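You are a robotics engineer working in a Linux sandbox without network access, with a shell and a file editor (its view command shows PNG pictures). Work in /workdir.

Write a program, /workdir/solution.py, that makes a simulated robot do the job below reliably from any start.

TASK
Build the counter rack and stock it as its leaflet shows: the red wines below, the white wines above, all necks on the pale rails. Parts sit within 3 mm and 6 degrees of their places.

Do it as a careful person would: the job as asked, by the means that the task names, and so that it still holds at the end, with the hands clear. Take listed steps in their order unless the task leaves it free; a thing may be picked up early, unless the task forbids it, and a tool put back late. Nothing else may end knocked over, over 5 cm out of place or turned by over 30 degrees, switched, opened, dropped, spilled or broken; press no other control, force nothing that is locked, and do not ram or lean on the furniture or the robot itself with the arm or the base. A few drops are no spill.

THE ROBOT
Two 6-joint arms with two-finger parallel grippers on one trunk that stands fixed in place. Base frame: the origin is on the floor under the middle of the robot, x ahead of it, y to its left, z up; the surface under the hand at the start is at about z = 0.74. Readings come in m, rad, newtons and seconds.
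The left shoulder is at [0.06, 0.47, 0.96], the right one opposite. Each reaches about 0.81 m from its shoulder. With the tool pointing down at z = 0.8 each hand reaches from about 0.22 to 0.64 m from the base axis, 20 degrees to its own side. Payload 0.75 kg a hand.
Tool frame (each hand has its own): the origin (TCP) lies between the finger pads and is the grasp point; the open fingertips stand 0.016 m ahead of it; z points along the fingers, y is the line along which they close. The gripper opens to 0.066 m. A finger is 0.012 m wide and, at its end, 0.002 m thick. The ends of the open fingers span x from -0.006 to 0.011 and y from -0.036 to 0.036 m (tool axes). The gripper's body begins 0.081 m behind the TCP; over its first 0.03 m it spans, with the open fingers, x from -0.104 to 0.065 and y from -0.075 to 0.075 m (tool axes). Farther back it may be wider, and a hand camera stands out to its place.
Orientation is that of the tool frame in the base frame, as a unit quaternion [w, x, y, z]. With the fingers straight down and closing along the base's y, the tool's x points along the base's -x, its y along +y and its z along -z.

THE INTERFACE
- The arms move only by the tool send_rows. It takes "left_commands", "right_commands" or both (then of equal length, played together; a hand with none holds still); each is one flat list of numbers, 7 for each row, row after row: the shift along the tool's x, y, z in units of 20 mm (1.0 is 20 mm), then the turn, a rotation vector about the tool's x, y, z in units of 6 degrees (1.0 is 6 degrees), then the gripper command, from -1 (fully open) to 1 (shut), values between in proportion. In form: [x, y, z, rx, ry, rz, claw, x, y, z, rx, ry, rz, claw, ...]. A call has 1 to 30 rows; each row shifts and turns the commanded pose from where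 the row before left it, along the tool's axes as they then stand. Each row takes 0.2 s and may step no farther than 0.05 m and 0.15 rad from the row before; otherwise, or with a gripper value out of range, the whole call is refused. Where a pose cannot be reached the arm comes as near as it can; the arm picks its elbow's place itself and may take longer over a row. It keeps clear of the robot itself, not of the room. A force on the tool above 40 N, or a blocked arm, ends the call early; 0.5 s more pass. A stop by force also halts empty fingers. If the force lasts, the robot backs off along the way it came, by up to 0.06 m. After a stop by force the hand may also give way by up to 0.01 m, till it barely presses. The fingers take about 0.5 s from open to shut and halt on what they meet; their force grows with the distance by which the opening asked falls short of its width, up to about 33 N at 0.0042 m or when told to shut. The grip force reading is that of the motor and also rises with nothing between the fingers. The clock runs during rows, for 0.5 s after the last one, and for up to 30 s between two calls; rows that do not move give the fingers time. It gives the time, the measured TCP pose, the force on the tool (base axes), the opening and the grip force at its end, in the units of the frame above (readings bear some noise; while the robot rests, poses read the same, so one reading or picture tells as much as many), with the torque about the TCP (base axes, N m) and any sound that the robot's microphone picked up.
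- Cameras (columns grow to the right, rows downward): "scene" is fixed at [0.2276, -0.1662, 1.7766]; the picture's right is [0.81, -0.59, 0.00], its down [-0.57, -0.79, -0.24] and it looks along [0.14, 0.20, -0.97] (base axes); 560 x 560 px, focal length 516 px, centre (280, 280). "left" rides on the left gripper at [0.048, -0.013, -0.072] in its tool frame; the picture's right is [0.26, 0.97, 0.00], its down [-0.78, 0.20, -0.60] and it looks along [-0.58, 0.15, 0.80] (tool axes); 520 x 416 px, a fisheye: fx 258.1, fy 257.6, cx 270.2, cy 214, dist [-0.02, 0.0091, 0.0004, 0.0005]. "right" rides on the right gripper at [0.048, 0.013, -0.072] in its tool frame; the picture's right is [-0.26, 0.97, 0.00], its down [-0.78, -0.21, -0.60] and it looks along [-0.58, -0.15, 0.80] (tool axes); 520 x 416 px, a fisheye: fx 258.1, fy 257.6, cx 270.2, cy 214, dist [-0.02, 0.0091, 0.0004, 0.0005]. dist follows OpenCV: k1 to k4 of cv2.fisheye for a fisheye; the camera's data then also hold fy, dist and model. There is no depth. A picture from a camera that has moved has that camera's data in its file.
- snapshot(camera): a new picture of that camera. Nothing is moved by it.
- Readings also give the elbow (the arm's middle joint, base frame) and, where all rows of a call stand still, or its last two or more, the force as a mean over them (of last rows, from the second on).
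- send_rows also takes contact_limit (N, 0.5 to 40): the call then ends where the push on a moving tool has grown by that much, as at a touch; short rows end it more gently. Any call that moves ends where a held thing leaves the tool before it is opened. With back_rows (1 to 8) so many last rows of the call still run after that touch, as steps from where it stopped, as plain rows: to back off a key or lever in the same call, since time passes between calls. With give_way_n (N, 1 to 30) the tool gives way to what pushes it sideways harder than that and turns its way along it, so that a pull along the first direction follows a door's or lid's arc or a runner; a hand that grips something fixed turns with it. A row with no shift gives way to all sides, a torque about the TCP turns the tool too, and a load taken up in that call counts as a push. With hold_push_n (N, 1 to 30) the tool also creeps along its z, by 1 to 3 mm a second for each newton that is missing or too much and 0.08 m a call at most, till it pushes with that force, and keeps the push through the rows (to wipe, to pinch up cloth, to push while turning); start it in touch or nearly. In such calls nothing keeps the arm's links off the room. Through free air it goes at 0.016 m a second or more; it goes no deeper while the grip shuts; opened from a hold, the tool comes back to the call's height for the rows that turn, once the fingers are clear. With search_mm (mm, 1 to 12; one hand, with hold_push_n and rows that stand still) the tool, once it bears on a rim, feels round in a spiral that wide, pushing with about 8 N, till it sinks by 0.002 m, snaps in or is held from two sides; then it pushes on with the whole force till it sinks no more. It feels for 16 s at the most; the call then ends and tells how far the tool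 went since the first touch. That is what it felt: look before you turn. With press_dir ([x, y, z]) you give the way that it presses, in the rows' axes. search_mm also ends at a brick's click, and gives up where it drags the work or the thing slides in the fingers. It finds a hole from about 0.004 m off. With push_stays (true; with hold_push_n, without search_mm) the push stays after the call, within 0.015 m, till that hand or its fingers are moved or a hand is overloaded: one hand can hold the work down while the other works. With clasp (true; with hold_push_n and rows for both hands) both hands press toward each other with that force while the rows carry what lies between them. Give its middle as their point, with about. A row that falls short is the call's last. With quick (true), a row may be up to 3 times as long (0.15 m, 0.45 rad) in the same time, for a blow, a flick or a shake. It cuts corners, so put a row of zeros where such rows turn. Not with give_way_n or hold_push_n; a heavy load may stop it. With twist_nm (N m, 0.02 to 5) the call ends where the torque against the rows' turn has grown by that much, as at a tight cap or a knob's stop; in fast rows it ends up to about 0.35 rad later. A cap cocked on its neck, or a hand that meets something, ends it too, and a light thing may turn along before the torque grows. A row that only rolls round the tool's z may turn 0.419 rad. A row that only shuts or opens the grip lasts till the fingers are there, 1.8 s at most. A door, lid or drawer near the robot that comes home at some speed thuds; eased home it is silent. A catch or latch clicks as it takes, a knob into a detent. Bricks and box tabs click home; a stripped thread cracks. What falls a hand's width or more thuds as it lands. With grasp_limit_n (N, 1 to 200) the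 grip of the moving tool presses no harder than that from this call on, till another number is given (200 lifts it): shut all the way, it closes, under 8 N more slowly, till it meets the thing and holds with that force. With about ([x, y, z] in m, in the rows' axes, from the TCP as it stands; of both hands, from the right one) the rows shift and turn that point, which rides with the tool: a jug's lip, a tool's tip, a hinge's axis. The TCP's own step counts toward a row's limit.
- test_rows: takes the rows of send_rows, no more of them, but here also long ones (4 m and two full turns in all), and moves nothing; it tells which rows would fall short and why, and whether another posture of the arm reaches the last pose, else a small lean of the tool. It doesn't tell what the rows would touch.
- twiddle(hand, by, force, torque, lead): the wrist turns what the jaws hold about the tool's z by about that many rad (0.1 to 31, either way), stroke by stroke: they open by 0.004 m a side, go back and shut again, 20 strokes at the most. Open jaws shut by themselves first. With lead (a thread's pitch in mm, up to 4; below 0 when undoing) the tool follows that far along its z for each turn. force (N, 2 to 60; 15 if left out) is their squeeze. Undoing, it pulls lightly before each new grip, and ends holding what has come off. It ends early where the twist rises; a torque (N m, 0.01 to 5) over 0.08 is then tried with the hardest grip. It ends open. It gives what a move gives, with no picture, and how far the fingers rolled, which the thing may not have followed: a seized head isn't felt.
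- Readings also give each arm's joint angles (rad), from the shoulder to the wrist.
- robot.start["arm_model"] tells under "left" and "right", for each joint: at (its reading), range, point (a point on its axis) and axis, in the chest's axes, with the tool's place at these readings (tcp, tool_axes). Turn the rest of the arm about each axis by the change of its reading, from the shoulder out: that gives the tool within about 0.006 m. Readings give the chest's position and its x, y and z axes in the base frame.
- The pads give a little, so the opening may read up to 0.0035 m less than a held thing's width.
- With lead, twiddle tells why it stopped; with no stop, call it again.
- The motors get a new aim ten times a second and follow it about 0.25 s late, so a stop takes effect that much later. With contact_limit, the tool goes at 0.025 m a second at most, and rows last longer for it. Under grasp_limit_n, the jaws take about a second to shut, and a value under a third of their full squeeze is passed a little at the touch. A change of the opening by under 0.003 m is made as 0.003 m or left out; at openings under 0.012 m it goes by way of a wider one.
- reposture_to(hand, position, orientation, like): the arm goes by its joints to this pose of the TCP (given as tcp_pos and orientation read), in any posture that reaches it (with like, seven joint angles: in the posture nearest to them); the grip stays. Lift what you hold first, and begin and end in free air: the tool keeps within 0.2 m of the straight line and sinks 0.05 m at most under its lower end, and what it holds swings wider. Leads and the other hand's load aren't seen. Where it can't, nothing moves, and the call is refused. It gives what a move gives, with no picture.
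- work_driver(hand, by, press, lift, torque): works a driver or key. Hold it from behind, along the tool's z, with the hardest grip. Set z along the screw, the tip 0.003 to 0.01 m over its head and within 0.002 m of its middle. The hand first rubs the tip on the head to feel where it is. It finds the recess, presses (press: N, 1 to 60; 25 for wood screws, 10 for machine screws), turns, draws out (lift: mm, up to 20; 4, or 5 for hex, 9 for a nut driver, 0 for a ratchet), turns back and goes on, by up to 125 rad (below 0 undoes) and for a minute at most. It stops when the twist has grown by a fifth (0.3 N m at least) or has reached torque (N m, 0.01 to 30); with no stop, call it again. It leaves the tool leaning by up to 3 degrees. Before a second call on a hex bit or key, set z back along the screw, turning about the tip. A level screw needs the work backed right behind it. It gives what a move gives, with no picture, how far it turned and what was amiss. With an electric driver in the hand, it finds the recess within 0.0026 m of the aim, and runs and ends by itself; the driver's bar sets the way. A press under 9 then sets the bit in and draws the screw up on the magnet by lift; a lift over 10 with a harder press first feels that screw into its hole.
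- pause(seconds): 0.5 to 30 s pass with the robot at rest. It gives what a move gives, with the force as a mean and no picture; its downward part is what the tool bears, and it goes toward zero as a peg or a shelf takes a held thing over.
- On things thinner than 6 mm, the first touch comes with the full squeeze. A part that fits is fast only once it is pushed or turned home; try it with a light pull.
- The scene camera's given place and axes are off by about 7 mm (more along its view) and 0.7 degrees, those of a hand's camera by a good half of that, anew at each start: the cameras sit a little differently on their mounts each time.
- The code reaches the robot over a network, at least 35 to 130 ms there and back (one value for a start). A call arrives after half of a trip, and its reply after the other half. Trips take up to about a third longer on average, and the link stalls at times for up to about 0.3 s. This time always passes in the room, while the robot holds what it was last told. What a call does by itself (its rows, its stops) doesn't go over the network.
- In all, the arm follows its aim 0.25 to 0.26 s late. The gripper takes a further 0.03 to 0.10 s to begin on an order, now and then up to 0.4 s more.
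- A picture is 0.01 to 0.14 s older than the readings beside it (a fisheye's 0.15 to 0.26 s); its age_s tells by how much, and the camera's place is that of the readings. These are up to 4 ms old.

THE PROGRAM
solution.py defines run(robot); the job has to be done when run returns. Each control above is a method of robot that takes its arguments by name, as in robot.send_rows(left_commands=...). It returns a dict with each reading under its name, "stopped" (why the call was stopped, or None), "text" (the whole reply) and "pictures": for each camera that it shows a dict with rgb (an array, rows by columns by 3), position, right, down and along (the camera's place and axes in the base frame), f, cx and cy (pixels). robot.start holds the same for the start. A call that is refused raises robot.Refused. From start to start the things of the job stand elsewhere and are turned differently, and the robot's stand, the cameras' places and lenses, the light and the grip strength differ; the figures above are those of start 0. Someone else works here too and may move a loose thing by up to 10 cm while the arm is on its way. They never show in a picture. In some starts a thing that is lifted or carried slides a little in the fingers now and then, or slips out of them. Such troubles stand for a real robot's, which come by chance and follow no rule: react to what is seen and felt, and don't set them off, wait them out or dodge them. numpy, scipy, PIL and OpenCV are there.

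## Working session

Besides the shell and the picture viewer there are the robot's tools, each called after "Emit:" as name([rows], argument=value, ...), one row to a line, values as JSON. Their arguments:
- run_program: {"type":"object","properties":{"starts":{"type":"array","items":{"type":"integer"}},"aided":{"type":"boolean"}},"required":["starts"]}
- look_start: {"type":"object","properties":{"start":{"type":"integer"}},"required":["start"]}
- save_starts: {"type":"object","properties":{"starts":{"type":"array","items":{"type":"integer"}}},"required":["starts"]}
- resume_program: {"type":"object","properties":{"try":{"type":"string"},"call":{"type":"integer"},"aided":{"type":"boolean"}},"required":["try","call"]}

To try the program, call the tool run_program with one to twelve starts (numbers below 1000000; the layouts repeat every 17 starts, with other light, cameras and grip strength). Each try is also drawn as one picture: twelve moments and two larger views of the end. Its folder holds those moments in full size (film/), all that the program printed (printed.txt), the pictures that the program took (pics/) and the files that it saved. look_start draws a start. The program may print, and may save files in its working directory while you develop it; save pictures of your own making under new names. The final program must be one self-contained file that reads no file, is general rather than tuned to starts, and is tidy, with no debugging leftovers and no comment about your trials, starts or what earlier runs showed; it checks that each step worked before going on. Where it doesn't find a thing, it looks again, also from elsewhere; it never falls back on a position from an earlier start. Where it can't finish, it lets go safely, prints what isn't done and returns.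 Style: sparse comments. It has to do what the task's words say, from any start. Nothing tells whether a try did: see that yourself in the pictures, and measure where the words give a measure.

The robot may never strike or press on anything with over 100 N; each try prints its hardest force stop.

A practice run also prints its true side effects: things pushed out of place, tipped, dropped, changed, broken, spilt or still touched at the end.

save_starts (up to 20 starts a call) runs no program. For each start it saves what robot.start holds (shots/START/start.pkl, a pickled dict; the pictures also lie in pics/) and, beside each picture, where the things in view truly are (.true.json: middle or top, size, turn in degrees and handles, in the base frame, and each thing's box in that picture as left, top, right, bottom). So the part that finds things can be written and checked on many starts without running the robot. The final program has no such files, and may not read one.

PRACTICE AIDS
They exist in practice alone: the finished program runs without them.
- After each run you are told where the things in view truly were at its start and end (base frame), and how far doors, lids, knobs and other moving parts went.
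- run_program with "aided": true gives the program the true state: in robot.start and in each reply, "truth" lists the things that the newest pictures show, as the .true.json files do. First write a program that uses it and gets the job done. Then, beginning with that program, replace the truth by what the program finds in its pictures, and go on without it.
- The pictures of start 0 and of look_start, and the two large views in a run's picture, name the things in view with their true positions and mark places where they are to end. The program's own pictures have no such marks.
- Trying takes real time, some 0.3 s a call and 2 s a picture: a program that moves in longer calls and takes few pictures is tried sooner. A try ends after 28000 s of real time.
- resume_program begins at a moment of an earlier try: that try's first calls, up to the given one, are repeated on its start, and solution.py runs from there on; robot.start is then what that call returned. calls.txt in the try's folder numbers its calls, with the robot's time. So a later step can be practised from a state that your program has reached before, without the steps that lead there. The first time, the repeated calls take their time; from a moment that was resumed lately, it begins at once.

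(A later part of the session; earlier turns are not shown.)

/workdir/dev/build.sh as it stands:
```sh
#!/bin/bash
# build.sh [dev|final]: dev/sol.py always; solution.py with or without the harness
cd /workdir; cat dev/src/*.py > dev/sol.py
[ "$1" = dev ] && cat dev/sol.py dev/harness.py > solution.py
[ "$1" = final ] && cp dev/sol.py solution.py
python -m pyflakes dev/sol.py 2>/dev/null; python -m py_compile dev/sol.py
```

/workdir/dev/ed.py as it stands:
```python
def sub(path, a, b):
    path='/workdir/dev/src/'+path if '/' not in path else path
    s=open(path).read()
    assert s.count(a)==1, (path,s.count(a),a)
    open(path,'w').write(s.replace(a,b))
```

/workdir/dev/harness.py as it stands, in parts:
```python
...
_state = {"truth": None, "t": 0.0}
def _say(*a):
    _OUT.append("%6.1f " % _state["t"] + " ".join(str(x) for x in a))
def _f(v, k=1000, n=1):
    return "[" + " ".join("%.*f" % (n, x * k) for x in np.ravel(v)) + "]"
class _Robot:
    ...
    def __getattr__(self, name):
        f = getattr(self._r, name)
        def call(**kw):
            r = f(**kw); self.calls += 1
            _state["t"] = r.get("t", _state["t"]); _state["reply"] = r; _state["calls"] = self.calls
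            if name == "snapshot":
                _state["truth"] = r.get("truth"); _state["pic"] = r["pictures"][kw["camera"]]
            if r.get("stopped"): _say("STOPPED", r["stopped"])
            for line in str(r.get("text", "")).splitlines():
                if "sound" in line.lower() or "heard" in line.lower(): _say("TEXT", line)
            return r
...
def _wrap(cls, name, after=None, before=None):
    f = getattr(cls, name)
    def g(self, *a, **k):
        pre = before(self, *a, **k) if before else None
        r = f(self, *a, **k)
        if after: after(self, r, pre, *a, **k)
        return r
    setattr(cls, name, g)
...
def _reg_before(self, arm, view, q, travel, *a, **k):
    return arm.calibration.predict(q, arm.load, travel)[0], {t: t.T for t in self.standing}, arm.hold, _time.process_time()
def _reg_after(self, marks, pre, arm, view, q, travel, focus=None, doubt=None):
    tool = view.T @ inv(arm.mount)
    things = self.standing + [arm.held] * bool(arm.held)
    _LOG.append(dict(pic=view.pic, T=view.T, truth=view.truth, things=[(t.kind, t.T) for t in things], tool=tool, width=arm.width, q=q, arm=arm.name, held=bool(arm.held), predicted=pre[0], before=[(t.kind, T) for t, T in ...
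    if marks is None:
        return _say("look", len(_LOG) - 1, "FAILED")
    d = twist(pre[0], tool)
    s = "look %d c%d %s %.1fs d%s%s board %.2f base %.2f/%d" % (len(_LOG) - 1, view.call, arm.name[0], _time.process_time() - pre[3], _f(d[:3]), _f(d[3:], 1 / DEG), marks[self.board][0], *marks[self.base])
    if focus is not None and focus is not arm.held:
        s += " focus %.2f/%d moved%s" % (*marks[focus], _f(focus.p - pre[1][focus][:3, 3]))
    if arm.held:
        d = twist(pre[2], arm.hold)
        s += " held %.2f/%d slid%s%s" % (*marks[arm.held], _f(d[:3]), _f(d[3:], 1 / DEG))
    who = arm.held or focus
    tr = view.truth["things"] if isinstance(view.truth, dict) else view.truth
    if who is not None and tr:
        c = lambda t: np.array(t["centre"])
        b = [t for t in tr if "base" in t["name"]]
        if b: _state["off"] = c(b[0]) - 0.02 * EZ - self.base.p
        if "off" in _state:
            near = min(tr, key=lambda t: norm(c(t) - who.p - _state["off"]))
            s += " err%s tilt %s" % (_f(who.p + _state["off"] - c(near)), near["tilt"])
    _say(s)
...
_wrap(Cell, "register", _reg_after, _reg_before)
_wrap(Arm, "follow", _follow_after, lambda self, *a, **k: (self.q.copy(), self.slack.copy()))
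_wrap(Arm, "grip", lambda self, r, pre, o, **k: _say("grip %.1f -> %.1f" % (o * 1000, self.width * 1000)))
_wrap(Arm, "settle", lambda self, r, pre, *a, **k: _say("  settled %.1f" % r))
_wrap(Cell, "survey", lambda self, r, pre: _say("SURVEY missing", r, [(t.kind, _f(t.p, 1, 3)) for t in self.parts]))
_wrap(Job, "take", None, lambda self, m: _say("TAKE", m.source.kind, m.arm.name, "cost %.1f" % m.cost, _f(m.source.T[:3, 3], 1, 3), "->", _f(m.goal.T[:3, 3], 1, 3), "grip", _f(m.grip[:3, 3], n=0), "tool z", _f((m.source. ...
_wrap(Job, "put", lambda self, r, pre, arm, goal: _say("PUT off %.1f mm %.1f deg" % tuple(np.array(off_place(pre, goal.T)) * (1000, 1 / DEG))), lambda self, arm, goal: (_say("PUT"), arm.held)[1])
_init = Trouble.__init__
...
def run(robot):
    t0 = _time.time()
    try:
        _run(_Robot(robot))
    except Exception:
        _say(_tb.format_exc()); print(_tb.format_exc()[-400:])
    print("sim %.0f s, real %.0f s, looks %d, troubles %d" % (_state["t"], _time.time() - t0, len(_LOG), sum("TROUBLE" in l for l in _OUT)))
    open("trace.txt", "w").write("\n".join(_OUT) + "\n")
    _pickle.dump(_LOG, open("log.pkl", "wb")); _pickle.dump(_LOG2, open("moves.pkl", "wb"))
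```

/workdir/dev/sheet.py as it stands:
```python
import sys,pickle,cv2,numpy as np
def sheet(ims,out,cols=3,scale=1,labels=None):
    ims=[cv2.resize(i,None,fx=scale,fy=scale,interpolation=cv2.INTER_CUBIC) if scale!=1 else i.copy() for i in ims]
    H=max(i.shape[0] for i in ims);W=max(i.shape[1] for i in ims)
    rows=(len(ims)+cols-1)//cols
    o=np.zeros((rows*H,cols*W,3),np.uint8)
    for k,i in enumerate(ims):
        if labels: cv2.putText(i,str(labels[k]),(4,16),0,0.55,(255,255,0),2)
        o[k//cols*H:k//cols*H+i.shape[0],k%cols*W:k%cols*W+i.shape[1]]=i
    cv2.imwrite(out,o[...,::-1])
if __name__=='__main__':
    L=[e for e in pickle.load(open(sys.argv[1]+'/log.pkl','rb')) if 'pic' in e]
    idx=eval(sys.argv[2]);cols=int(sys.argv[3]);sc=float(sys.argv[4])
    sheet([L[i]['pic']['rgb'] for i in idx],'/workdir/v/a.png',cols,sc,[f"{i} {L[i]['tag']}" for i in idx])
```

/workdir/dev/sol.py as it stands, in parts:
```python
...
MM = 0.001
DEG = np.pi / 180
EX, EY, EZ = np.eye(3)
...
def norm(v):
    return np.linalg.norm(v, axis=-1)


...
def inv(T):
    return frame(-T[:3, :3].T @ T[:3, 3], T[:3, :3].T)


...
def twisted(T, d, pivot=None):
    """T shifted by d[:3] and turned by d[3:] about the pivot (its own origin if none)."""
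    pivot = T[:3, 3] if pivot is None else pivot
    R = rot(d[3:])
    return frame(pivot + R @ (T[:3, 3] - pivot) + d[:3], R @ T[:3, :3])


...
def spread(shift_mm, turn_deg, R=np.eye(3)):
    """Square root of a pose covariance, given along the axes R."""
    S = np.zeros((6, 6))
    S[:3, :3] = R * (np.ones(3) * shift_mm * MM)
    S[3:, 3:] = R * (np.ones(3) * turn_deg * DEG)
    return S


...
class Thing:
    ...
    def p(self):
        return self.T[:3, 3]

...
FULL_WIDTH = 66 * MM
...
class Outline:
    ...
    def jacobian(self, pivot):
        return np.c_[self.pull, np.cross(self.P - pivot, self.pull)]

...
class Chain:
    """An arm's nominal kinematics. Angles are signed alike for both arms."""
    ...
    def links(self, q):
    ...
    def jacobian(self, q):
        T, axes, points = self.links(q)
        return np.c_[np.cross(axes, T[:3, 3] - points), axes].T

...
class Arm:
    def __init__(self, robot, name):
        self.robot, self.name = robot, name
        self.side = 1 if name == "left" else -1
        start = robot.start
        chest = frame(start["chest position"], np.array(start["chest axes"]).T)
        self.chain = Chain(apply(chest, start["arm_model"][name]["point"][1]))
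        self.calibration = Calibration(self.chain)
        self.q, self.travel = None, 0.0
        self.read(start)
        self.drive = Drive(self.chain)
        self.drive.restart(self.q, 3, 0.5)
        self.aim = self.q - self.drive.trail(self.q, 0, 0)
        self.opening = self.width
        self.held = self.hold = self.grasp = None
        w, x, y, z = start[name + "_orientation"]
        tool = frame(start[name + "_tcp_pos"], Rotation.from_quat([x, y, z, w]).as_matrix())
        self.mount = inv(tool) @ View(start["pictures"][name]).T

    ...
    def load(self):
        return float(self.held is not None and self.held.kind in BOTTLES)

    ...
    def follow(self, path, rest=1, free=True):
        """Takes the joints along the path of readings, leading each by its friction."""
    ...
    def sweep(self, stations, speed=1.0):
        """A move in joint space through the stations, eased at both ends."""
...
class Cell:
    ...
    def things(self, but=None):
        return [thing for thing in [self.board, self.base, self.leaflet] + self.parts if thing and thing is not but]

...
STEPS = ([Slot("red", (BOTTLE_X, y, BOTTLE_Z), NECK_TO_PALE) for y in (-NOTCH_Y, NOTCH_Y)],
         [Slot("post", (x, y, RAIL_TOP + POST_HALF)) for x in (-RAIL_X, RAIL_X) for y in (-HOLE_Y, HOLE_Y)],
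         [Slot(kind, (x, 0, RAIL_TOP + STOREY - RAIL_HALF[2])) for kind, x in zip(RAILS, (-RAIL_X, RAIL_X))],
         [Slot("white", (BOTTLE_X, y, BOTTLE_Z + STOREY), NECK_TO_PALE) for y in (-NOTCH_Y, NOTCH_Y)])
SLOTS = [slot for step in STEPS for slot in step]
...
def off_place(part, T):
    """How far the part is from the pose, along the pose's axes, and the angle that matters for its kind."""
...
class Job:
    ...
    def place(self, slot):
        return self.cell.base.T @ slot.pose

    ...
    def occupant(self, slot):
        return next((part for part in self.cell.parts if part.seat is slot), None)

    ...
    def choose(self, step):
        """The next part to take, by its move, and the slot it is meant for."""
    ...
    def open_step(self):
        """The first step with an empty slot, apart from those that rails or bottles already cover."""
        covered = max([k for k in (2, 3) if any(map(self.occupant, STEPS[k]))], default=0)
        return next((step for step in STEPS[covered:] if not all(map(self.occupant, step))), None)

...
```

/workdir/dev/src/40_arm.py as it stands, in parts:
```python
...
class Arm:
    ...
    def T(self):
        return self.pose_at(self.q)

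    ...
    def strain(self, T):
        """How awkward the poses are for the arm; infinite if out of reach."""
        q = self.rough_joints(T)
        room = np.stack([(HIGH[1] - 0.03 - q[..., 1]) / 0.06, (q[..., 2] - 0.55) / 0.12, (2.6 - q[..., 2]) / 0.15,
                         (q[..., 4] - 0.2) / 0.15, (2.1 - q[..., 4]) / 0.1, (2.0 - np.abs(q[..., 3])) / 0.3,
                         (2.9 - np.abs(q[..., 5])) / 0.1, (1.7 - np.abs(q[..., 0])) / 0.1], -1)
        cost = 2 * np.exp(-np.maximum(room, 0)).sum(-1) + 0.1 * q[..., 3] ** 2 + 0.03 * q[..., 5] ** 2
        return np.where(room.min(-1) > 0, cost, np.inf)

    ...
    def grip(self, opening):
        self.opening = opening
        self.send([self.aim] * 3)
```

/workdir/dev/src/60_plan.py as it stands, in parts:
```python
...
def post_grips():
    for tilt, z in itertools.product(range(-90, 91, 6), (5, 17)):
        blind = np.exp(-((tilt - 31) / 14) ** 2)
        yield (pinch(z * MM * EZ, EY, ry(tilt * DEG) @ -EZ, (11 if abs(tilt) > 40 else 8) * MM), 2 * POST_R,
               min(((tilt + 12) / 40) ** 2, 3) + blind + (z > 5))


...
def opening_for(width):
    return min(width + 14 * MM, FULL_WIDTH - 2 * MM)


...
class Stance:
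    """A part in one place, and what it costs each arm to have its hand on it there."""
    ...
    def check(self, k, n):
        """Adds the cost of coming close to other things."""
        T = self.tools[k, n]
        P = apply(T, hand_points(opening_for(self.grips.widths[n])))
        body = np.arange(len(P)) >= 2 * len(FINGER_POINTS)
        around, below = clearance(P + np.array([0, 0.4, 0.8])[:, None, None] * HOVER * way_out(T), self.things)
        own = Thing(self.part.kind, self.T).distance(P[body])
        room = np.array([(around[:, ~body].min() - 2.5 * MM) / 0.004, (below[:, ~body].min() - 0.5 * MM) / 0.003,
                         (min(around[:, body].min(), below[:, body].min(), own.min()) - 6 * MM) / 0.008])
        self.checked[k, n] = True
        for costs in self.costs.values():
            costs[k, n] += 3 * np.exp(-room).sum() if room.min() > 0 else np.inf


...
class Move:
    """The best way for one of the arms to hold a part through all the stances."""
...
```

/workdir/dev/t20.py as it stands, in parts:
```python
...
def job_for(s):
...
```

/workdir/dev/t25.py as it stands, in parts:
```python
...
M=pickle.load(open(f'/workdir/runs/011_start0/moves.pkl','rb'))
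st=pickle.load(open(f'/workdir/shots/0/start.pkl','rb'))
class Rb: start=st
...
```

```bash
cd /workdir/dev && python - <<'E'
import pickle,numpy as np
st=pickle.load(open('/workdir/shots/0/start.pkl','rb'))
print(st['arm_model']['left']['range'])
from ed import sub
sub('60_plan.py','''(below[:, ~body].min() - 0.5 * MM) / 0.003,''','''(below[:, ~body].min() + 1 * MM) / 0.0035,''')
sub('60_plan.py','''(11 if abs(tilt) > 40 else 8) * MM)''','''(12 if abs(tilt) > 40 else 8) * MM)''')
sub('60_plan.py','''    return min(width + 14 * MM, FULL_WIDTH - 2 * MM)''','''    return min(width + 13 * MM, FULL_WIDTH - 2 * MM)''')
E
./build.sh;  python t20.py 8; cat > t28.py <<'E'
from t27 import *
j=job_for(8);c=j.cell
for _ in range(5):
    m,slot=j.choose(j.open_step());m.part.seat=slot;m.part.T=j.place(slot)
part=[p for p in c.parts if p.kind=='post' and not p.seat][0];T0=part.T
sl=[s for s in STEPS[1] if not j.occupant(s)][0]
rng=np.random.default_rng(0)
for drop in (0,1):
  if drop: c.parts=[p for p in c.parts if p.kind!='dark']
  out=[]
  for i in range(10):
    part.T=twisted(T0,spread((1,1,0.5),(1.5,1.5,1.5))@rng.normal(size=6));c.arms[1].calibration.shift=c.arms[0].calibration.shift=rng.normal(size=3)*0.003
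    out.append(Move(c.arms,Stance(c,part,part.T,'take'),Stance(c,part,j.place(sl),'seat')).cost)
  print(np.round(out,1))
E
python t28.py
```

```text
[[-3.05433, 3.05433], [-1.81514, 1.22173], [0.0, 0.0], [0.03491, 3.10669], [-3.05433, 3.05433], [-1.8326, 2.19911], [-3.05433, 3.05433]]
8 2.3s re:1.3l re:1.4l po:0.4r po:0.9r po:0.1r po:10.9r da:0.8l pa:0.3r wh:1.4r wh:1.4r
[10.2 11.6 11.7 10.4 10.4 13.7  inf 12.2  9.2 10.3]
[8.1 9.1 9.  8.6 8.4 7.6 9.1 9.7 8.  9.1]
```

```bash
cd /workdir/dev && python - <<'E'
from ed import sub
sub('40_arm.py','HIGH[1] - 0.03 - q','HIGH[1] - 0.02 - q')
h='/workdir/dev/harness.py'
sub(h,"{t: t.T for t in self.standing}","{t: t.T for t in self.things(arm.held)}")
sub(h,"things = self.standing + [arm.held] * bool(arm.held)","things = self.things(arm.held) + [arm.held] * bool(arm.held)")
sub(h,"(self.q.copy(), self.slack.copy())","(self.q.copy(), None)")
sub(h,'''_wrap(Job, "take", None, lambda self, m: _say("TAKE", m.source.kind, m.arm.name, "cost %.1f" % m.cost, _f(m.source.T[:3, 3], 1, 3), "->", _f(m.goal.T[:3, 3], 1, 3), "grip", _f(m.grip[:3, 3], n=0), "tool z", _f((m.source.T @ m.approach)[:3, 2], 1, 2), "x", _f((m.source.T @ m.approach)[:3, 0], 1, 2)))''',
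'''_wrap(Job, "take", None, lambda self, m, giver=None: _say("TAKE", m.part.kind, m.arm.name, "cost %.1f" % m.cost, _f(m.part.p, 1, 3), "->", _f(m.end[:3, 3], 1, 3), "grip", _f(m.grip[:3, 3], n=0), "tool z", _f((m.part.T @ m.approach)[:3, 2], 1, 2), "x", _f((m.part.T @ m.approach)[:3, 0], 1, 2), "giver" * bool(giver)))''')
sub(h,'''_wrap(Job, "put", lambda self, r, pre, arm, goal: _say("PUT off %.1f mm %.1f deg" % tuple(np.array(off_place(pre, goal.T)) * (1000, 1 / DEG))), lambda self, arm, goal: (_say("PUT"), arm.held)[1])''',
'''_wrap(Job, "put", None, lambda self, m, slot=None: _say("PUT", "slot" if slot else "aside", "cost %.1f" % m.cost, _f(m.end[:3, 3], 1, 3), "tool z", _f((m.end @ m.grip)[:3, 2], 1, 2)))
def _judge_before(self, part):
    near = min([s for s in SLOTS if s.kind == part.kind], key=lambda s: norm(self.place(s)[:3, 3] - part.p))
    return off_place(part, self.place(near))
_wrap(Job, "judge", lambda self, r, pre, part: norm(pre[0]) < 0.03 and _say("JUDGE", part.kind, _f(pre[0]), "%.1f deg" % (pre[1] / DEG), "seated" if part.seat else "NOT SEATED"), _judge_before)
_wrap(Job, "free_hands", None, lambda self: _say("FREE HANDS"))''')
sub(h,'''_say("SURVEY missing", r, [(t.kind, _f(t.p, 1, 3)) for t in self.parts]))''','''_say("SURVEY", len(self.parts), " ".join(t.kind[:2] + _f(t.p, n=0) for t in self.parts)))''')
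sub(h,"        _say(_tb.format_exc()); print(_tb.format_exc()[-400:])","        _say(_tb.format_exc()); print(_tb.format_exc()[-300:])")
sub(h,'''        def call(**kw):
            r = f(**kw)''','''        def call(**kw):
            if _state["t"] > 2500: raise RuntimeError("too long")
            r = f(**kw)''')
E
cd ..; dev/build.sh dev
```

```text
(no output)
```

Emit:
run_program(starts=[34,36,44,46], aided=true)

```text
start 34: the program ran to its end; ended at 503 s after 345 calls; force stops 0; side effects: none; picture: runs/012_start34/film.png
truly, at the start (base frame, m): brass rack post middle [0.272, 0.117, 0.785], turned -86.0 degrees; brass rack post middle [0.485, -0.369, 0.785], turned 18.0 degrees; brass rack post middle [0.582, 0.113, 0.775], turned 65.0 degrees; brass rack post middle [0.529, -0.013, 0.785], turned 148.0 degrees; pale neck rail middle [0.565, -0.146, 0.764], turned -108.0 degrees; dark body rail middle [0.534, 0.125, 0.764], turned -90.0 degrees; sealed red quarter bottle middle [0.365, 0.245, 0.775], turned 90.0 degrees; sealed red quarter bottle middle [0.365, 0.333, 0.775], turned 90.0 degrees; sealed white quarter bottle middle [0.365, -0.245, 0.775], turned 90.0 degrees; sealed white quarter bottle middle [0.365, -0.333, 0.775], turned 90.0 degrees; bottle rack base middle [0.369, 0.0, 0.77], turned -90.0 degrees; counter rack work board middle [0.409, 0.0, 0.751], turned -90.0 degrees
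truly, at the end (base frame, m): brass rack post middle [0.426, 0.089, 0.812], turned -134.0 degrees; brass rack post middle [0.426, -0.089, 0.812], turned 112.0 degrees; brass rack post middle [0.312, -0.089, 0.812], turned 9.0 degrees; brass rack post middle [0.312, 0.089, 0.812], turned 173.0 degrees; pale neck rail middle [0.312, 0.0, 0.849], turned -90.0 degrees; dark body rail middle [0.426, 0.0, 0.849], turned -90.0 degrees; sealed red quarter bottle middle [0.367, 0.036, 0.796], turned 90.0 degrees; sealed red quarter bottle middle [0.367, -0.036, 0.796], turned 90.0 degrees; sealed white quarter bottle middle [0.368, 0.036, 0.869], turned 90.0 degrees; sealed white quarter bottle middle [0.369, -0.036, 0.869], turned 90.0 degrees; chocolate carton middle [0.334, 0.745, 0.75], turned -90.0 degrees; sealed tea tin middle [0.454, 0.745, 0.751], turned -90.0 degrees
the rack is built and stocked
sim 503 s, real 492 s, looks 121, troubles 0

start 36: the program ran to its end; ended at 835 s after 540 calls; force stops 12, the hardest at 40 N; side effects: none; picture: runs/012_start36/film.png
truly, at the start (base frame, m): brass rack post middle [0.265, -0.104, 0.785], turned -17.0 degrees; brass rack post middle [0.36, -0.295, 0.785], turned -77.0 degrees; brass rack post middle [0.569, -0.088, 0.785], turned 31.0 degrees; brass rack post middle [0.501, -0.481, 0.785], turned -153.0 degrees; pale neck rail middle [0.562, -0.327, 0.764], turned 95.0 degrees; dark body rail middle [0.534, -0.025, 0.764], turned -90.0 degrees; sealed red quarter bottle middle [0.365, 0.095, 0.775], turned 90.0 degrees; sealed red quarter bottle middle [0.365, 0.183, 0.775], turned 90.0 degrees; sealed white quarter bottle middle [0.365, -0.395, 0.775], turned 90.0 degrees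; sealed white quarter bottle middle [0.365, -0.483, 0.775], turned 90.0 degrees; bottle rack base middle [0.369, -0.15, 0.77], turned -90.0 degrees; counter rack work board middle [0.409, -0.15, 0.751], turned -90.0 degrees; counter rack leaflet middle [0.77, -0.05, 0.873], turned -105.0 degrees
truly, at the end (base frame, m): brass rack post middle [0.312, -0.061, 0.812], turned -154.0 degrees; brass rack post middle [0.427, -0.061, 0.812], turned 95.0 degrees; pale neck rail middle [0.312, -0.15, 0.849], turned 90.0 degrees; dark body rail middle [0.426, -0.15, 0.849], turned -90.0 degrees; sealed red quarter bottle middle [0.368, -0.114, 0.796], turned 90.0 degrees; sealed red quarter bottle middle [0.367, -0.186, 0.796], turned 90.0 degrees; sealed white quarter bottle middle [0.369, -0.186, 0.869], turned 90.0 degrees; sealed white quarter bottle middle [0.366, -0.114, 0.869], turned 90.0 degrees; chocolate carton middle [0.334, 0.595, 0.75], turned -90.0 degrees; sealed tea tin middle [0.454, 0.595, 0.751], turned -90.0 degrees
the right arm was stopped: stopped in row 6 (right hand): the force on the tool passed its limit at 40 N (the readings are from after the stop); the commanded pose is now the measured one
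the right arm was stopped: stopped in row 6 (right hand): the force on the tool passed its limit at 40 N (the readings are from after the stop); the commanded pose is now the measured one
the right arm was stopped: stopped in row 4 (right hand): the force on the tool passed its limit at 40 N (the readings are from after the stop); the commanded pose is now the measured one
the right arm was stopped: stopped in row 6 (right hand): the force on the tool passed its limit at 40 N (the readings are from after the stop); the commanded pose is now the measured one
the right arm was stopped: stopped in row 3 (right hand): the force on the tool passed its limit at 40 N (the readings are from after the stop); the commanded pose is now the measured one
the right arm was stopped: stopped in row 3 (right hand): the force on the tool passed its limit at 40 N (the readings are from after the stop); the commanded pose is now the measured one
the right arm was stopped: stopped in row 6 (right hand): the force on the tool passed its limit at 40 N (the readings are from after the stop); the commanded pose is now the measured one
the right arm was stopped: stopped in row 5 (right hand): the force on the tool passed its limit at 40 N (the readings are from after the stop); the commanded pose is now the measured one
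the right arm was stopped: stopped in row 5 (right hand): the force on the tool passed its limit at 40 N (the readings are from after the stop); the commanded pose is now the measured one
the right arm was stopped: stopped in row 7 (right hand): the force on the tool passed its limit at 40 N (the readings are from after the stop); the commanded pose is now the measured one
the right arm was stopped: stopped in row 5 (right hand): the force on the tool passed its limit at 40 N (the readings are from after the stop); the commanded pose is now the measured one
the right arm was stopped: stopped in row 5 (right hand): the force on the tool passed its limit at 40 N (the readings are from after the stop); the commanded pose is now the measured one
the rack is built and stocked
sim 835 s, real 791 s, looks 173, troubles 12

start 44: the program ran to its end; ended at 559 s after 387 calls; force stops 0; side effects: none; picture: runs/012_start44/film.png
truly, at the start (base frame, m): brass rack post middle [0.38, 0.143, 0.785], turned -14.0 degrees; brass rack post middle [0.548, -0.083, 0.785], turned 86.0 degrees; brass rack post middle [0.564, 0.234, 0.785], turned -51.0 degrees; brass rack post middle [0.308, -0.065, 0.785], turned -21.0 degrees; pale neck rail middle [0.609, -0.216, 0.764], turned -55.0 degrees; dark body rail middle [0.593, 0.101, 0.764], turned -84.0 degrees; sealed red quarter bottle middle [0.415, 0.195, 0.775], turned 90.0 degrees; sealed red quarter bottle middle [0.415, 0.283, 0.775], turned 90.0 degrees; sealed white quarter bottle middle [0.415, -0.295, 0.775], turned 90.0 degrees; sealed white quarter bottle middle [0.415, -0.383, 0.775], turned 90.0 degrees; bottle rack base middle [0.419, -0.05, 0.77], turned -90.0 degrees; counter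 rack work board middle [0.459, -0.05, 0.751], turned -90.0 degrees
truly, at the end (base frame, m): brass rack post middle [0.362, 0.037, 0.812], turned -16.0 degrees; brass rack post middle [0.477, -0.141, 0.812], turned 144.0 degrees; brass rack post middle [0.477, 0.037, 0.812], turned -64.0 degrees; pale neck rail middle [0.361, -0.052, 0.849], turned 90.0 degrees; dark body rail middle [0.476, -0.052, 0.849], turned -90.0 degrees; sealed red quarter bottle middle [0.418, -0.088, 0.796], turned 90.0 degrees; sealed red quarter bottle middle [0.417, -0.015, 0.796], turned 90.0 degrees; sealed white quarter bottle middle [0.417, -0.088, 0.869], turned 90.0 degrees; sealed white quarter bottle middle [0.418, -0.016, 0.869], turned 90.0 degrees; chocolate carton middle [0.384, 0.695, 0.75], turned -90.0 degrees; sealed tea tin middle [0.504, 0.695, 0.751], turned -90.0 degrees
the rack is built and stocked
sim 559 s, real 575 s, looks 126, troubles 0

start 46: the program ran to its end; ended at 488 s after 328 calls; force stops 0; side effects: none; picture: runs/012_start46/film.png
truly, at the start (base frame, m): brass rack post middle [0.493, 0.134, 0.785], turned -129.0 degrees; brass rack post middle [0.421, -0.176, 0.785], turned 143.0 degrees; brass rack post middle [0.573, 0.14, 0.785], turned -174.0 degrees; brass rack post middle [0.26, 0.026, 0.785], turned -124.0 degrees; pale neck rail middle [0.534, -0.125, 0.764], turned -90.0 degrees; dark body rail middle [0.534, 0.125, 0.764], turned -90.0 degrees; sealed red quarter bottle middle [0.365, 0.245, 0.775], turned 90.0 degrees; sealed red quarter bottle middle [0.365, 0.333, 0.775], turned 90.0 degrees; sealed white quarter bottle middle [0.365, -0.245, 0.775], turned 90.0 degrees; sealed white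 quarter bottle middle [0.365, -0.333, 0.775], turned 90.0 degrees; chocolate carton middle [0.334, 0.745, 0.75], turned -90.0 degrees; sealed tea tin middle [0.454, 0.745, 0.751], turned -90.0 degrees; bottle rack base middle [0.369, 0.0, 0.77], turned -90.0 degrees; counter rack work board middle [0.409, 0.0, 0.751], turned -90.0 degrees
truly, at the end (base frame, m): brass rack post middle [0.427, -0.089, 0.812], turned 154.0 degrees; brass rack post middle [0.312, 0.089, 0.812], turned -18.0 degrees; pale neck rail middle [0.312, 0.0, 0.849], turned -90.0 degrees; dark body rail middle [0.427, 0.0, 0.849], turned -90.0 degrees; sealed red quarter bottle middle [0.368, 0.036, 0.796], turned 90.0 degrees; sealed red quarter bottle middle [0.368, -0.036, 0.796], turned 90.0 degrees; sealed white quarter bottle middle [0.368, -0.036, 0.869], turned 90.0 degrees; sealed white quarter bottle middle [0.368, 0.036, 0.869], turned 90.0 degrees; chocolate carton middle [0.334, 0.745, 0.75], turned -90.0 degrees; sealed tea tin middle [0.454, 0.745, 0.751], turned -90.0 degrees
the rack is built and stocked
sim 488 s, real 515 s, looks 116, troubles 0
```

```bash
cd /workdir; grep -n "TAKE\|PUT\|STOPPED\|JUDGE\|FREE\|SURVEY" runs/012_start36/trace.txt | cut -c1-170 | head -50; n=$(grep -n STOPPED runs/012_start36/trace.txt | head -1 | cut -d: -f1); sed -n "$((n-12)),$((n+14))p" runs/012_start36/trace.txt | cut -c1-200
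```

```text
21:  45.3 SURVEY 10 re[359 93 776] re[360 181 776] wh[351 -397 776] wh[349 -485 776] pa[547 -332 765] da[525 -31 765] po[347 -297 786] po[558 -94 786] po[484 -485 786] po
22:  45.3 TAKE post right cost 0.3 [0.255 -0.105 0.786] -> [0.391 0.007 0.785] grip [2 0 14] tool z [-0.21 0.01 -0.98] x [0.98 -0.07 -0.21] 
35:  94.2 PUT aside cost 0.1 [0.391 0.007 0.785] tool z [0.13 0.17 -0.98]
51: 113.0 TAKE red right cost 4.3 [0.359 0.093 0.776] -> [0.356 -0.188 0.796] grip [-3 1 -14] tool z [0.28 0.23 -0.93] x [0.96 -0.08 0.27] 
63: 128.2 STOPPED stopped in row 6 (right hand): the force on the tool passed its limit at 40 N (the readings are from after the stop); the commanded pose is now the meas
65: 128.2 FREE HANDS
67: 130.9 STOPPED stopped in row 6 (right hand): the force on the tool passed its limit at 40 N (the readings are from after the stop); the commanded pose is now the meas
70: 133.3 STOPPED stopped in row 4 (right hand): the force on the tool passed its limit at 40 N (the readings are from after the stop); the commanded pose is now the meas
95: 185.6 SURVEY 10 re[356 92 776] re[360 181 777] wh[350 -397 776] wh[348 -486 776] pa[548 -333 764] da[525 -30 764] po[346 -297 786] po[559 -94 786] po[484 -486 786] po
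96: 185.6 TAKE red right cost 3.9 [0.356 0.092 0.776] -> [0.355 -0.188 0.796] grip [-5 1 -20] tool z [0.41 0.11 -0.91] x [-0.91 0.05 -0.40] 
108: 203.3 STOPPED stopped in row 6 (right hand): the force on the tool passed its limit at 40 N (the readings are from after the stop); the commanded pose is now the mea
110: 203.3 FREE HANDS
112: 205.5 STOPPED stopped in row 3 (right hand): the force on the tool passed its limit at 40 N (the readings are from after the stop); the commanded pose is now the mea
115: 207.6 STOPPED stopped in row 3 (right hand): the force on the tool passed its limit at 40 N (the readings are from after the stop); the commanded pose is now the mea
140: 256.3 SURVEY 10 re[352 92 776] re[361 181 776] wh[351 -398 776] wh[349 -485 776] pa[547 -333 764] da[525 -31 764] po[346 -297 786] po[559 -94 786] po[484 -486 785] p
141: 256.3 TAKE red left cost 6.0 [0.361 0.181 0.776] -> [0.357 -0.116 0.796] grip [-4 -2 -21] tool z [0.13 -0.36 -0.92] x [-0.99 -0.03 -0.13] 
156: 272.3 PUT slot cost 2.2 [0.357 -0.116 0.796] tool z [0.14 -0.36 -0.92]
175: 287.2 JUDGE red [-0.0 0.0 0.2] 0.0 deg seated
176: 287.2 TAKE red right cost 7.4 [0.351 0.095 0.776] -> [0.356 -0.188 0.796] grip [-5 1 -20] tool z [0.28 0.23 -0.93] x [-0.96 0.09 -0.27] 
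190: 313.3 STOPPED stopped in row 6 (right hand): the force on the tool passed its limit at 40 N (the readings are from after the stop); the commanded pose is now the mea
192: 313.3 FREE HANDS
194: 315.9 STOPPED stopped in row 5 (right hand): the force on the tool passed its limit at 40 N (the readings are from after the stop); the commanded pose is now the mea
197: 318.6 STOPPED stopped in row 5 (right hand): the force on the tool passed its limit at 40 N (the readings are from after the stop); the commanded pose is now the mea
222: 366.6 SURVEY 10 re[348 92 776] re[357 -116 797] wh[350 -398 776] wh[349 -485 776] pa[547 -333 764] da[525 -30 764] po[346 -297 786] po[559 -94 786] po[484 -486 786] 
223: 366.6 JUDGE red [-1.0 -0.1 0.1] 0.2 deg seated
224: 366.6 TAKE red right cost 7.8 [0.348 0.092 0.776] -> [0.356 -0.188 0.796] grip [-3 1 -14] tool z [0.13 0.24 -0.96] x [0.99 -0.01 0.14] 
238: 389.4 STOPPED stopped in row 7 (right hand): the force on the tool passed its limit at 40 N (the readings are from after the stop); the commanded pose is now the mea
240: 389.4 FREE HANDS
242: 392.2 STOPPED stopped in row 5 (right hand): the force on the tool passed its limit at 40 N (the readings are from after the stop); the commanded pose is now the mea
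245: 394.9 STOPPED stopped in row 5 (right hand): the force on the tool passed its limit at 40 N (the readings are from after the stop); the commanded pose is now the mea
270: 444.7 SURVEY 10 re[350 94 776] re[357 -116 796] wh[350 -397 776] wh[349 -485 776] pa[547 -333 764] da[525 -30 764] po[347 -297 786] po[559 -94 786] po[484 -486 786] 
271: 444.7 JUDGE red [-0.6 0.3 -0.0] 0.2 deg seated
272: 444.7 TAKE red right cost 0.2 [0.357 -0.116 0.796] -> [0.356 -0.188 0.796] grip [-4 -0 -22] tool z [-0.00 -0.00 -1.00] x [-1.00 0.02 0.00] 
286: 459.4 PUT slot cost 0.1 [0.356 -0.188 0.796] tool z [0.01 0.00 -1.00]
303: 470.2 JUDGE red [-0.0 -0.0 0.7] 0.0 deg seated
304: 470.2 TAKE red left cost 6.0 [0.350 0.096 0.776] -> [0.357 -0.116 0.796] grip [-3 -1 -14] tool z [0.14 -0.35 -0.92] x [0.99 0.05 0.13] 
318: 494.6 PUT slot cost 2.3 [0.357 -0.116 0.796] tool z [0.15 -0.34 -0.93]
339: 511.9 JUDGE red [-0.0 0.0 2.1] 0.0 deg NOT SEATED
340: 511.9 TAKE red right cost 1.9 [0.355 -0.117 0.796] -> [0.357 -0.117 0.796] grip [-4 -1 -22] tool z [-0.00 -0.24 -0.97] x [-1.00 0.02 -0.00] 
354: 537.1 PUT slot cost 0.7 [0.357 -0.116 0.796] tool z [-0.01 -0.24 -0.97]
389: 558.3 JUDGE red [-0.0 0.0 -0.2] 0.0 deg seated
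390: 558.3 TAKE post right cost 0.7 [0.561 -0.094 0.785] -> [0.417 -0.064 0.813] grip [1 0 14] tool z [0.29 0.13 -0.95] x [-0.87 -0.39 -0.31] 
404: 572.2 PUT slot cost 0.3 [0.417 -0.064 0.813] tool z [0.02 0.31 -0.95]
417: 585.0 JUDGE post [0.0 0.1 0.7] 0.2 deg seated
418: 585.0 TAKE post right cost 0.4 [0.347 -0.297 0.786] -> [0.299 -0.241 0.813] grip [4 0 13] tool z [0.00 -0.00 -1.00] x [-0.85 -0.53 0.00] 
430: 597.2 PUT slot cost 0.2 [0.299 -0.241 0.813] tool z [0.00 0.00 -1.00]
446: 611.1 JUDGE post [0.0 0.4 -0.1] 0.3 deg seated
447: 611.1 TAKE post right cost 0.2 [0.484 -0.486 0.786] -> [0.414 -0.242 0.813] grip [3 0 13] tool z [0.10 0.00 -0.99] x [-0.99 -0.00 -0.10] 
463: 625.9 PUT slot cost 0.1 [0.414 -0.242 0.813] tool z [0.05 0.08 -1.00]
475: 638.0 JUDGE post [-0.3 0.5 -0.1] 0.1 deg seated
 113.0 TAKE red right cost 4.3 [0.359 0.093 0.776] -> [0.356 -0.188 0.796] grip [-3 1 -14] tool z [0.28 0.23 -0.93] x [0.96 -0.08 0.27] 
 118.9    follow 23 miss [-0.0 0.4 1.5] [0 -3 2 1 -3 -3] F [2 4 4] w 63.9
 118.9 look 15 c48 r 0.2s d[-0.4 -1.0 -0.8][-0.2 0.2 0.2] board 0.68 base 0.73/34 focus 0.75/203 moved[-0.3 -0.6 0.0] err[4.2 0.1 0.7] tilt 90
 120.9    follow 5 miss [-0.9 -0.9 0.2] [-0 -4 6 3 1 -7] F [-9 -18 2] w 63.9
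 120.9   settled 0.9
 122.2    follow 3 miss [0.0 0.4 -2.1] [1 4 -0 -6 -5 7] F [-9 -18 4] w 63.9
 122.2 look 16 c51 r 0.1s d[-0.1 1.1 0.6][0.1 0.2 -0.1] board 0.65 base 0.00/0 focus 0.60/166 moved[1.5 0.0 0.0] err[5.7 0.1 0.7] tilt 90
 123.3    follow 1 miss [0.5 1.4 3.1] [0 1 -13 3 10 1] F [1 -0 3] w 63.9
 124.3    follow 1 miss [0.1 0.4 1.5] [0 0 -5 1 6 1] F [5 9 1] w 63.9
 125.2    follow 1 miss [-1.2 -1.5 -4.2] [0 0 14 1 -10 -2] F [8 17 -2] w 63.9
 125.2   settled 3.4
 126.5 grip 0.0 -> 49.8
 128.2 STOPPED stopped in row 6 (right hand): the force on the tool passed its limit at 40 N (the readings are from after the stop); the commanded pose is now the measured one
 128.2 TROUBLE the right arm was stopped: stopped in row 6 (right hand): the force on the tool passed its limit at 40 N (the readings are from after the stop); the commanded pose is now the measured o
 128.2 FREE HANDS
 129.4 grip 0.0 -> 49.6
 130.9 STOPPED stopped in row 6 (right hand): the force on the tool passed its limit at 40 N (the readings are from after the stop); the commanded pose is now the measured one
 130.9 TROUBLE the right arm was stopped: stopped in row 6 (right hand): the force on the tool passed its limit at 40 N (the readings are from after the stop); the commanded pose is now the measured o
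 132.1 grip 0.0 -> 49.6
 133.3 STOPPED stopped in row 4 (right hand): the force on the tool passed its limit at 40 N (the readings are from after the stop); the commanded pose is now the measured one
 133.3 TROUBLE the right arm was stopped: stopped in row 4 (right hand): the force on the tool passed its limit at 40 N (the readings are from after the stop); the commanded pose is now the measured o
 134.5 grip 0.0 -> 49.6
 135.6    follow 2 miss [2.4 4.2 11.0] [0 -15 -3 -2 -8 10] F [-2 -6 1] w 49.6
 136.9 grip 64.0 -> 63.6
 139.1    follow 7 miss [2.9 3.9 15.0] [-1 -21 -4 -3 -9 2] F [12 24 -4] w 63.6
 149.8    follow 25 miss [-0.6 0.5 -6.9] [-12 8 16 16 -11 -16] F [6 -7 3] w 63.6
 155.8    follow 22 miss [-0.5 0.6 1.6] [1 5 -14 -2 16 -3] F [-8 18 -5] w 66.0
```

```bash
cd /workdir/dev && cat > t30.py <<'E'
from util import *
import matplotlib; matplotlib.use('Agg')
E
cat > t30.py <<'E'
from util import *
ch=Chain(np.zeros(3));R=[]
for run in glob.glob('/workdir/runs/012*'):
    for e in pickle.load(open(run+'/moves.pkl','rb')):
        if not e['free']: continue
        J=ch.jacobian(e['q']);A=np.linalg.inv(J.T)[:3]
        way=np.sign(e['q']-e['before'])*(np.abs(e['q']-e['before'])>0.004)
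        R.append((e,J,A,way))
X=[];Y=[];use=[]
for e,J,A,way in R:
    if e['n']>2 and e['n']<9 and abs(way[1]) and abs(way[2]):
        cols=[A[:,i]*way[i] for i in (0,1,2,3,4)]+[A[:,1]*way[1]*abs(J[2,1]),A[:,1]*way[1]*e['load'],A[:,2]*way[2]*e['load'],A[:,2]*way[2]*abs(J[2,2]),EZ*e['load']]
        X.append(np.array(cols).T);Y.append(e['force']);use.append((e,J,A,way))
X=np.vstack(X);Y=np.concatenate(Y);c=np.linalg.lstsq(X,Y,rcond=None)[0];print(c,np.std(Y),np.std(Y-X@c),len(Y))
rows=[]
for (e,J,A,way) in R:
    F=norm(np.array(e['force']))
    g=norm(A[:,1])*abs(c[1]+c[5]*abs(J[2,1])+c[6]*e['load'])+norm(A[:,2])*abs(c[2]+c[7]*e['load']+c[8]*abs(J[2,2]))
    rows.append((g,F,e['load'],*e['q'][[1,2,4]],J[2,1]))
rows=np.array(rows)
for lo in range(5,60,4):
    m=(rows[:,0]>=lo)&(rows[:,0]<lo+4)
    if m.any(): print(lo,m.sum(),'Fmax %.0f'%rows[m,1].max(),'p90 %.0f'%np.percentile(rows[m,1],90),'elbow',rows[m,4].min().round(2),rows[m,4].max().round(2),'loaded',int(rows[m,2].sum()))
M=pickle.load(open('/workdir/runs/012_start36/moves.pkl','rb'))
for a,b in zip(M,M[1:]):
    if b['load'] and not a['load']:
        J=ch.jacobian(a['q']);A=np.linalg.inv(J.T)[:3]
        print('pick',a['q'].round(2),'g',norm(A[:,1]).round(1),norm(A[:,2]).round(1),'after',b['n'],b['force'],(b['q']-b['before']).round(3))
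E
python t30.py
```

```text
[-0.0909 -1.7403 -1.844  -0.2276 -0.4341 -0.8021  0.2888  0.4705  3.0421 -4.3272] 5.787385873445658 2.4590044533078745 861
5 22 Fmax 13 p90 13 elbow 1.71 2.19 loaded 22
9 426 Fmax 17 p90 12 elbow 1.07 2.22 loaded 58
13 222 Fmax 30 p90 17 elbow 0.73 1.48 loaded 58
17 127 Fmax 28 p90 23 elbow 0.6 1.03 loaded 19
21 35 Fmax 29 p90 26 elbow 0.55 0.86 loaded 6
25 14 Fmax 26 p90 24 elbow 0.65 0.72 loaded 0
29 2 Fmax 7 p90 7 elbow 0.63 0.64 loaded 0
pick [ 1.09  1.07  0.82 -0.16  0.91 -1.9 ] g 5.6 10.8 after 2 [-2.3, -6.1, 0.7] [ 0.     0.    -0.001 -0.004 -0.024  0.014]
pick [ 1.14  1.14  0.65 -0.34  1.08  1.32] g 7.4 14.6 after 1 [10.0, 23.8, -6.6] [ 0.     0.     0.007 -0.002 -0.012  0.006]
pick [-0.63  0.46  2.03 -0.59  0.38 -0.1 ] g 3.4 4.2 after 6 [-0.1, -1.7, -13.2] [ 0.002 -0.115 -0.015  0.138  0.108 -0.147]
pick [ 1.09  1.05  0.83 -0.14  0.91  1.23] g 5.5 10.5 after 2 [3.4, 5.5, -0.2] [ 0.     0.     0.007 -0.007 -0.023  0.005]
pick [ 1.06  1.1   0.71  0.02  1.05 -2.06] g 6.7 13.1 after 4 [2.7, 3.7, 1.8] [ 0.     0.027  0.     0.001 -0.049  0.   ]
pick [0.81 0.65 1.48 0.04 1.   0.86] g 3.4 5.5 after 6 [1.8, 0.7, -11.0] [ 0.001 -0.071 -0.041  0.002  0.112 -0.006]
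pick [-0.82  0.56  1.83 -0.34  0.39  2.59] g 3.3 4.5 after 6 [-0.4, -0.6, -12.8] [ 0.    -0.099 -0.014  0.073  0.106 -0.083]
pick [ 0.88  0.78  1.27 -0.13  1.3   0.99] g 3.7 6.5 after 6 [1.9, 3.4, -10.1] [ 0.    -0.068 -0.028  0.009  0.094 -0.022]
pick [-0.05  0.39  2.08  0.02  0.81  0.  ] g 3.4 4.1 after 6 [0.5, 0.7, -11.7] [ 0.002 -0.118 -0.014 -0.004  0.131  0.002]
pick [0.14 0.34 2.19 0.24 0.61 0.01] g 3.6 3.9 after 6 [1.0, 0.1, -13.0] [ 0.    -0.119 -0.02  -0.04   0.136  0.053]
```

```bash
cd /workdir/dev && cat > t31.py <<'E'
from util import *
ch=Chain(np.zeros(3))
for run in sorted(glob.glob('/workdir/runs/012*')):
  for arm in ('left','right'):
    rows=[]
    for e in pickle.load(open(run+'/moves.pkl','rb')):
        if not e['free'] or e['arm']!=arm: continue
        J=ch.jacobian(e['q']);d=e['q']-e['before'];F=np.array(e['force'])
        w=ch.links(e['q'])[2][3];Jw=np.array([np.cross(a,w-p) for a,p in zip(*ch.links(e['q'])[1:])])
        tau=Jw@F
        rows.append((*tau[1:3],*np.sign(d[1:3])*(np.abs(d[1:3])>0.008),e['load'],e['n'],abs(J[2,1]),abs(J[2,2]),e['q'][2]))
    r=np.array(rows);s=''
    for j in (0,1):
        for load in (0,1):
            for way in (-1,1):
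                m=(r[:,2+j]==way)&(r[:,4]==load)&(r[:,5]<9)
                if m.sum()>1: s+=f" {'SE'[j]}{'+' if way>0 else '-'}{'L'*load} {np.median(r[m,j]):.1f}/{np.abs(r[m,j]).max():.1f}"
    print(run[-7:],arm[0],s)
for e in (0.55,0.6,0.7,0.8,0.9,1.0,1.1,1.2,1.4):
    q=np.array([0,1.0,e,0,1,0]);A=np.linalg.inv(ch.jacobian(q).T)[:3];print(e,norm(A[:,1]).round(1),norm(A[:,2]).round(1),norm(A[:,4]).round(1),'wrist dist',norm(ch.links(q)[2][3]).round(3))
E
python t31.py
```

```text
start34 l  S- 3.5/4.4 S+ -1.7/2.5 S-L 4.9/5.9 S+L -0.2/1.0 E- 1.8/2.0 E+ -1.0/1.3 E-L 2.3/3.0 E+L -0.3/0.7
start34 r  S- 3.8/5.5 S+ -1.6/2.5 S-L 4.6/4.7 S+L -0.7/0.9 E- 2.2/2.5 E+ -1.3/1.7 E-L 2.5/2.5 E+L -0.7/0.8
start36 l  S- 3.4/4.9 S+ -2.0/2.5 S-L 5.1/5.3 S+L -0.7/1.4 E- 1.0/2.3 E+ -0.8/1.7 E-L 2.6/2.9 E+L -0.1/0.5
start36 r  S- 3.5/4.9 S+ -1.7/2.6 S-L 4.3/5.5 S+L -0.5/1.0 E- 1.6/2.2 E+ -1.2/2.1 E-L 2.4/2.7 E+L -0.6/0.9
start44 l  S- 4.0/4.4 S+ -1.7/2.4 S-L 4.5/4.8 S+L -0.6/1.0 E- 2.0/2.1 E+ -1.0/1.5 E-L 2.3/3.1 E+L -0.1/0.6
start44 r  S- 3.6/5.2 S+ -1.7/2.6 S-L 4.6/6.2 S+L -0.5/0.6 E- 1.8/2.4 E+ -1.2/1.5 E-L 2.3/2.8 E+L -0.3/0.6
start46 l  S- 3.9/4.7 S+ -1.9/2.4 S-L 4.3/4.6 S+L -0.3/0.5 E- 1.7/2.0 E+ -0.9/1.5 E-L 2.0/2.5 E+L -0.2/1.9
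start46 r  S- 3.8/5.2 S+ -1.5/2.4 S-L 4.6/6.6 S+L -0.3/0.4 E- 1.7/2.2 E+ -1.1/1.5 E-L 2.5/3.2 E+L -0.4/0.6
0.55 9.4 18.7 9.6 wrist dist 0.596
0.6 8.3 16.4 8.5 wrist dist 0.594
0.7 6.8 13.2 6.9 wrist dist 0.587
0.8 5.8 11.1 5.9 wrist dist 0.578
0.9 5.1 9.6 5.1 wrist dist 0.569
1.0 4.5 8.4 4.6 wrist dist 0.558
1.1 4.2 7.6 4.2 wrist dist 0.545
1.2 3.9 6.9 4.0 wrist dist 0.531
1.4 3.5 5.8 3.6 wrist dist 0.499
```

```bash
cd /workdir && cp solution.py dev/last_dev.py && cat dev/sol.py > solution.py && cat >> solution.py <<'E'

def run(robot):
    arm = Arm(robot, "right")
    out = []
    last = {}
    send = robot.send_rows
    class R:
        start = robot.start
        def send_rows(self, **k):
            last.update(send(**k)); return last
    arm.robot = R()
    def posture(e, lift=0.0):
        return np.array([0.1, 1.45 - 0.196 - (e - 0.196) / 2 - lift, e, 0, 0.9, 0])
    def go(name, path):
        try:
            arm.follow(path); s = ""
        except Trouble as t:
            s = "STOP " + str(t)[26:45]
        out.append("%s q %.2f %.2f F %.0f %s" % (name, arm.q[1], arm.q[2], norm(np.array(last["right_force"])), s))
    arm.sweep([posture(1.3, 0.2)]); arm.sweep([posture(1.3)])
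    for n in (25, 8):
        for e in (0.9, 0.75, 0.6):
            go("extend n%d to %.2f" % (n, e), np.linspace(arm.q, posture(e), n)[1:])
            go("retract n%d" % n, np.linspace(arm.q, posture(1.3), n)[1:])
            if arm.q[2] < 1.2:
                go("zig", np.linspace(arm.q, arm.q + (0, -0.25, -0.01, 0, 0, 0), 6)[1:])
                go("zag", np.linspace(arm.q, arm.q + (0, 0.01, 0.5, 0, 0, 0), 8)[1:])
                arm.sweep([posture(1.3)])
    for e in (0.7, 0.55):
        q = posture(e)
        go("zig out", np.linspace(arm.q, q - (0, 0.15, 0.03, 0, 0, 0), 10)[1:])
        go("down", np.linspace(arm.q, q, 8)[1:])
        for d in ((0.01, -0.02), (-0.01, 0.02), (-0.02, 0), (0, 0.02), (0.02, 0), (0, -0.02)):
            go("nudge %s" % (d,), [arm.q + (0, *d, 0, 0, 0)])
        go("lift E+", np.linspace(arm.q, arm.q + (0, -0.08, 0.02, 0, 0, 0), 7)[1:])
        go("lift E-", np.linspace(arm.q, arm.q + (0, -0.08, -0.01, 0, 0, 0), 7)[1:])
        go("zig", np.linspace(arm.q, arm.q + (0, -0.15, -0.01, 0, 0, 0), 6)[1:])
        go("zag", np.linspace(arm.q, arm.q + (0, 0.01, 0.5, 0, 0, 0), 8)[1:])
        arm.sweep([posture(1.3)])
    open("trace.txt", "w").write("\n".join(out) + "\n")
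E
```

```text
(no output)
```

Emit:
run_program(starts=[36], aided=true)

```text
start 36: the program ran to its end; ended at 91 s after 40 calls; force stops 0; side effects: none; picture: runs/013_start36/film.png
truly, at the start (base frame, m): brass rack post middle [0.265, -0.104, 0.785], turned -17.0 degrees; brass rack post middle [0.36, -0.295, 0.785], turned -77.0 degrees; brass rack post middle [0.569, -0.088, 0.785], turned 31.0 degrees; brass rack post middle [0.501, -0.481, 0.785], turned -153.0 degrees; pale neck rail middle [0.562, -0.327, 0.764], turned 95.0 degrees; dark body rail middle [0.534, -0.025, 0.764], turned -90.0 degrees; sealed red quarter bottle middle [0.365, 0.095, 0.775], turned 90.0 degrees; sealed red quarter bottle middle [0.365, 0.183, 0.775], turned 90.0 degrees; sealed white quarter bottle middle [0.365, -0.395, 0.775], turned 90.0 degrees; sealed white quarter bottle middle [0.365, -0.483, 0.775], turned 90.0 degrees; bottle rack base middle [0.369, -0.15, 0.77], turned -90.0 degrees; counter rack work board middle [0.409, -0.15, 0.751], turned -90.0 degrees; counter rack leaflet middle [0.77, -0.05, 0.873], turned -105.0 degrees
truly, at the end (base frame, m): brass rack post middle [0.265, -0.104, 0.785], turned -17.0 degrees; brass rack post middle [0.36, -0.295, 0.785], turned -77.0 degrees; brass rack post middle [0.569, -0.088, 0.785], turned 31.0 degrees; brass rack post middle [0.501, -0.481, 0.785], turned -153.0 degrees; pale neck rail middle [0.562, -0.327, 0.764], turned 95.0 degrees; dark body rail middle [0.534, -0.025, 0.764], turned -90.0 degrees; sealed red quarter bottle middle [0.365, 0.095, 0.775], turned 90.0 degrees; sealed red quarter bottle middle [0.365, 0.183, 0.775], turned 90.0 degrees; sealed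 white quarter bottle middle [0.365, -0.395, 0.775], turned 90.0 degrees; sealed white quarter bottle middle [0.365, -0.483, 0.775], turned 90.0 degrees; bottle rack base middle [0.369, -0.15, 0.77], turned -90.0 degrees; counter rack work board middle [0.409, -0.15, 0.751], turned -90.0 degrees; counter rack leaflet middle [0.77, -0.05, 0.873], turned -105.0 degrees
```

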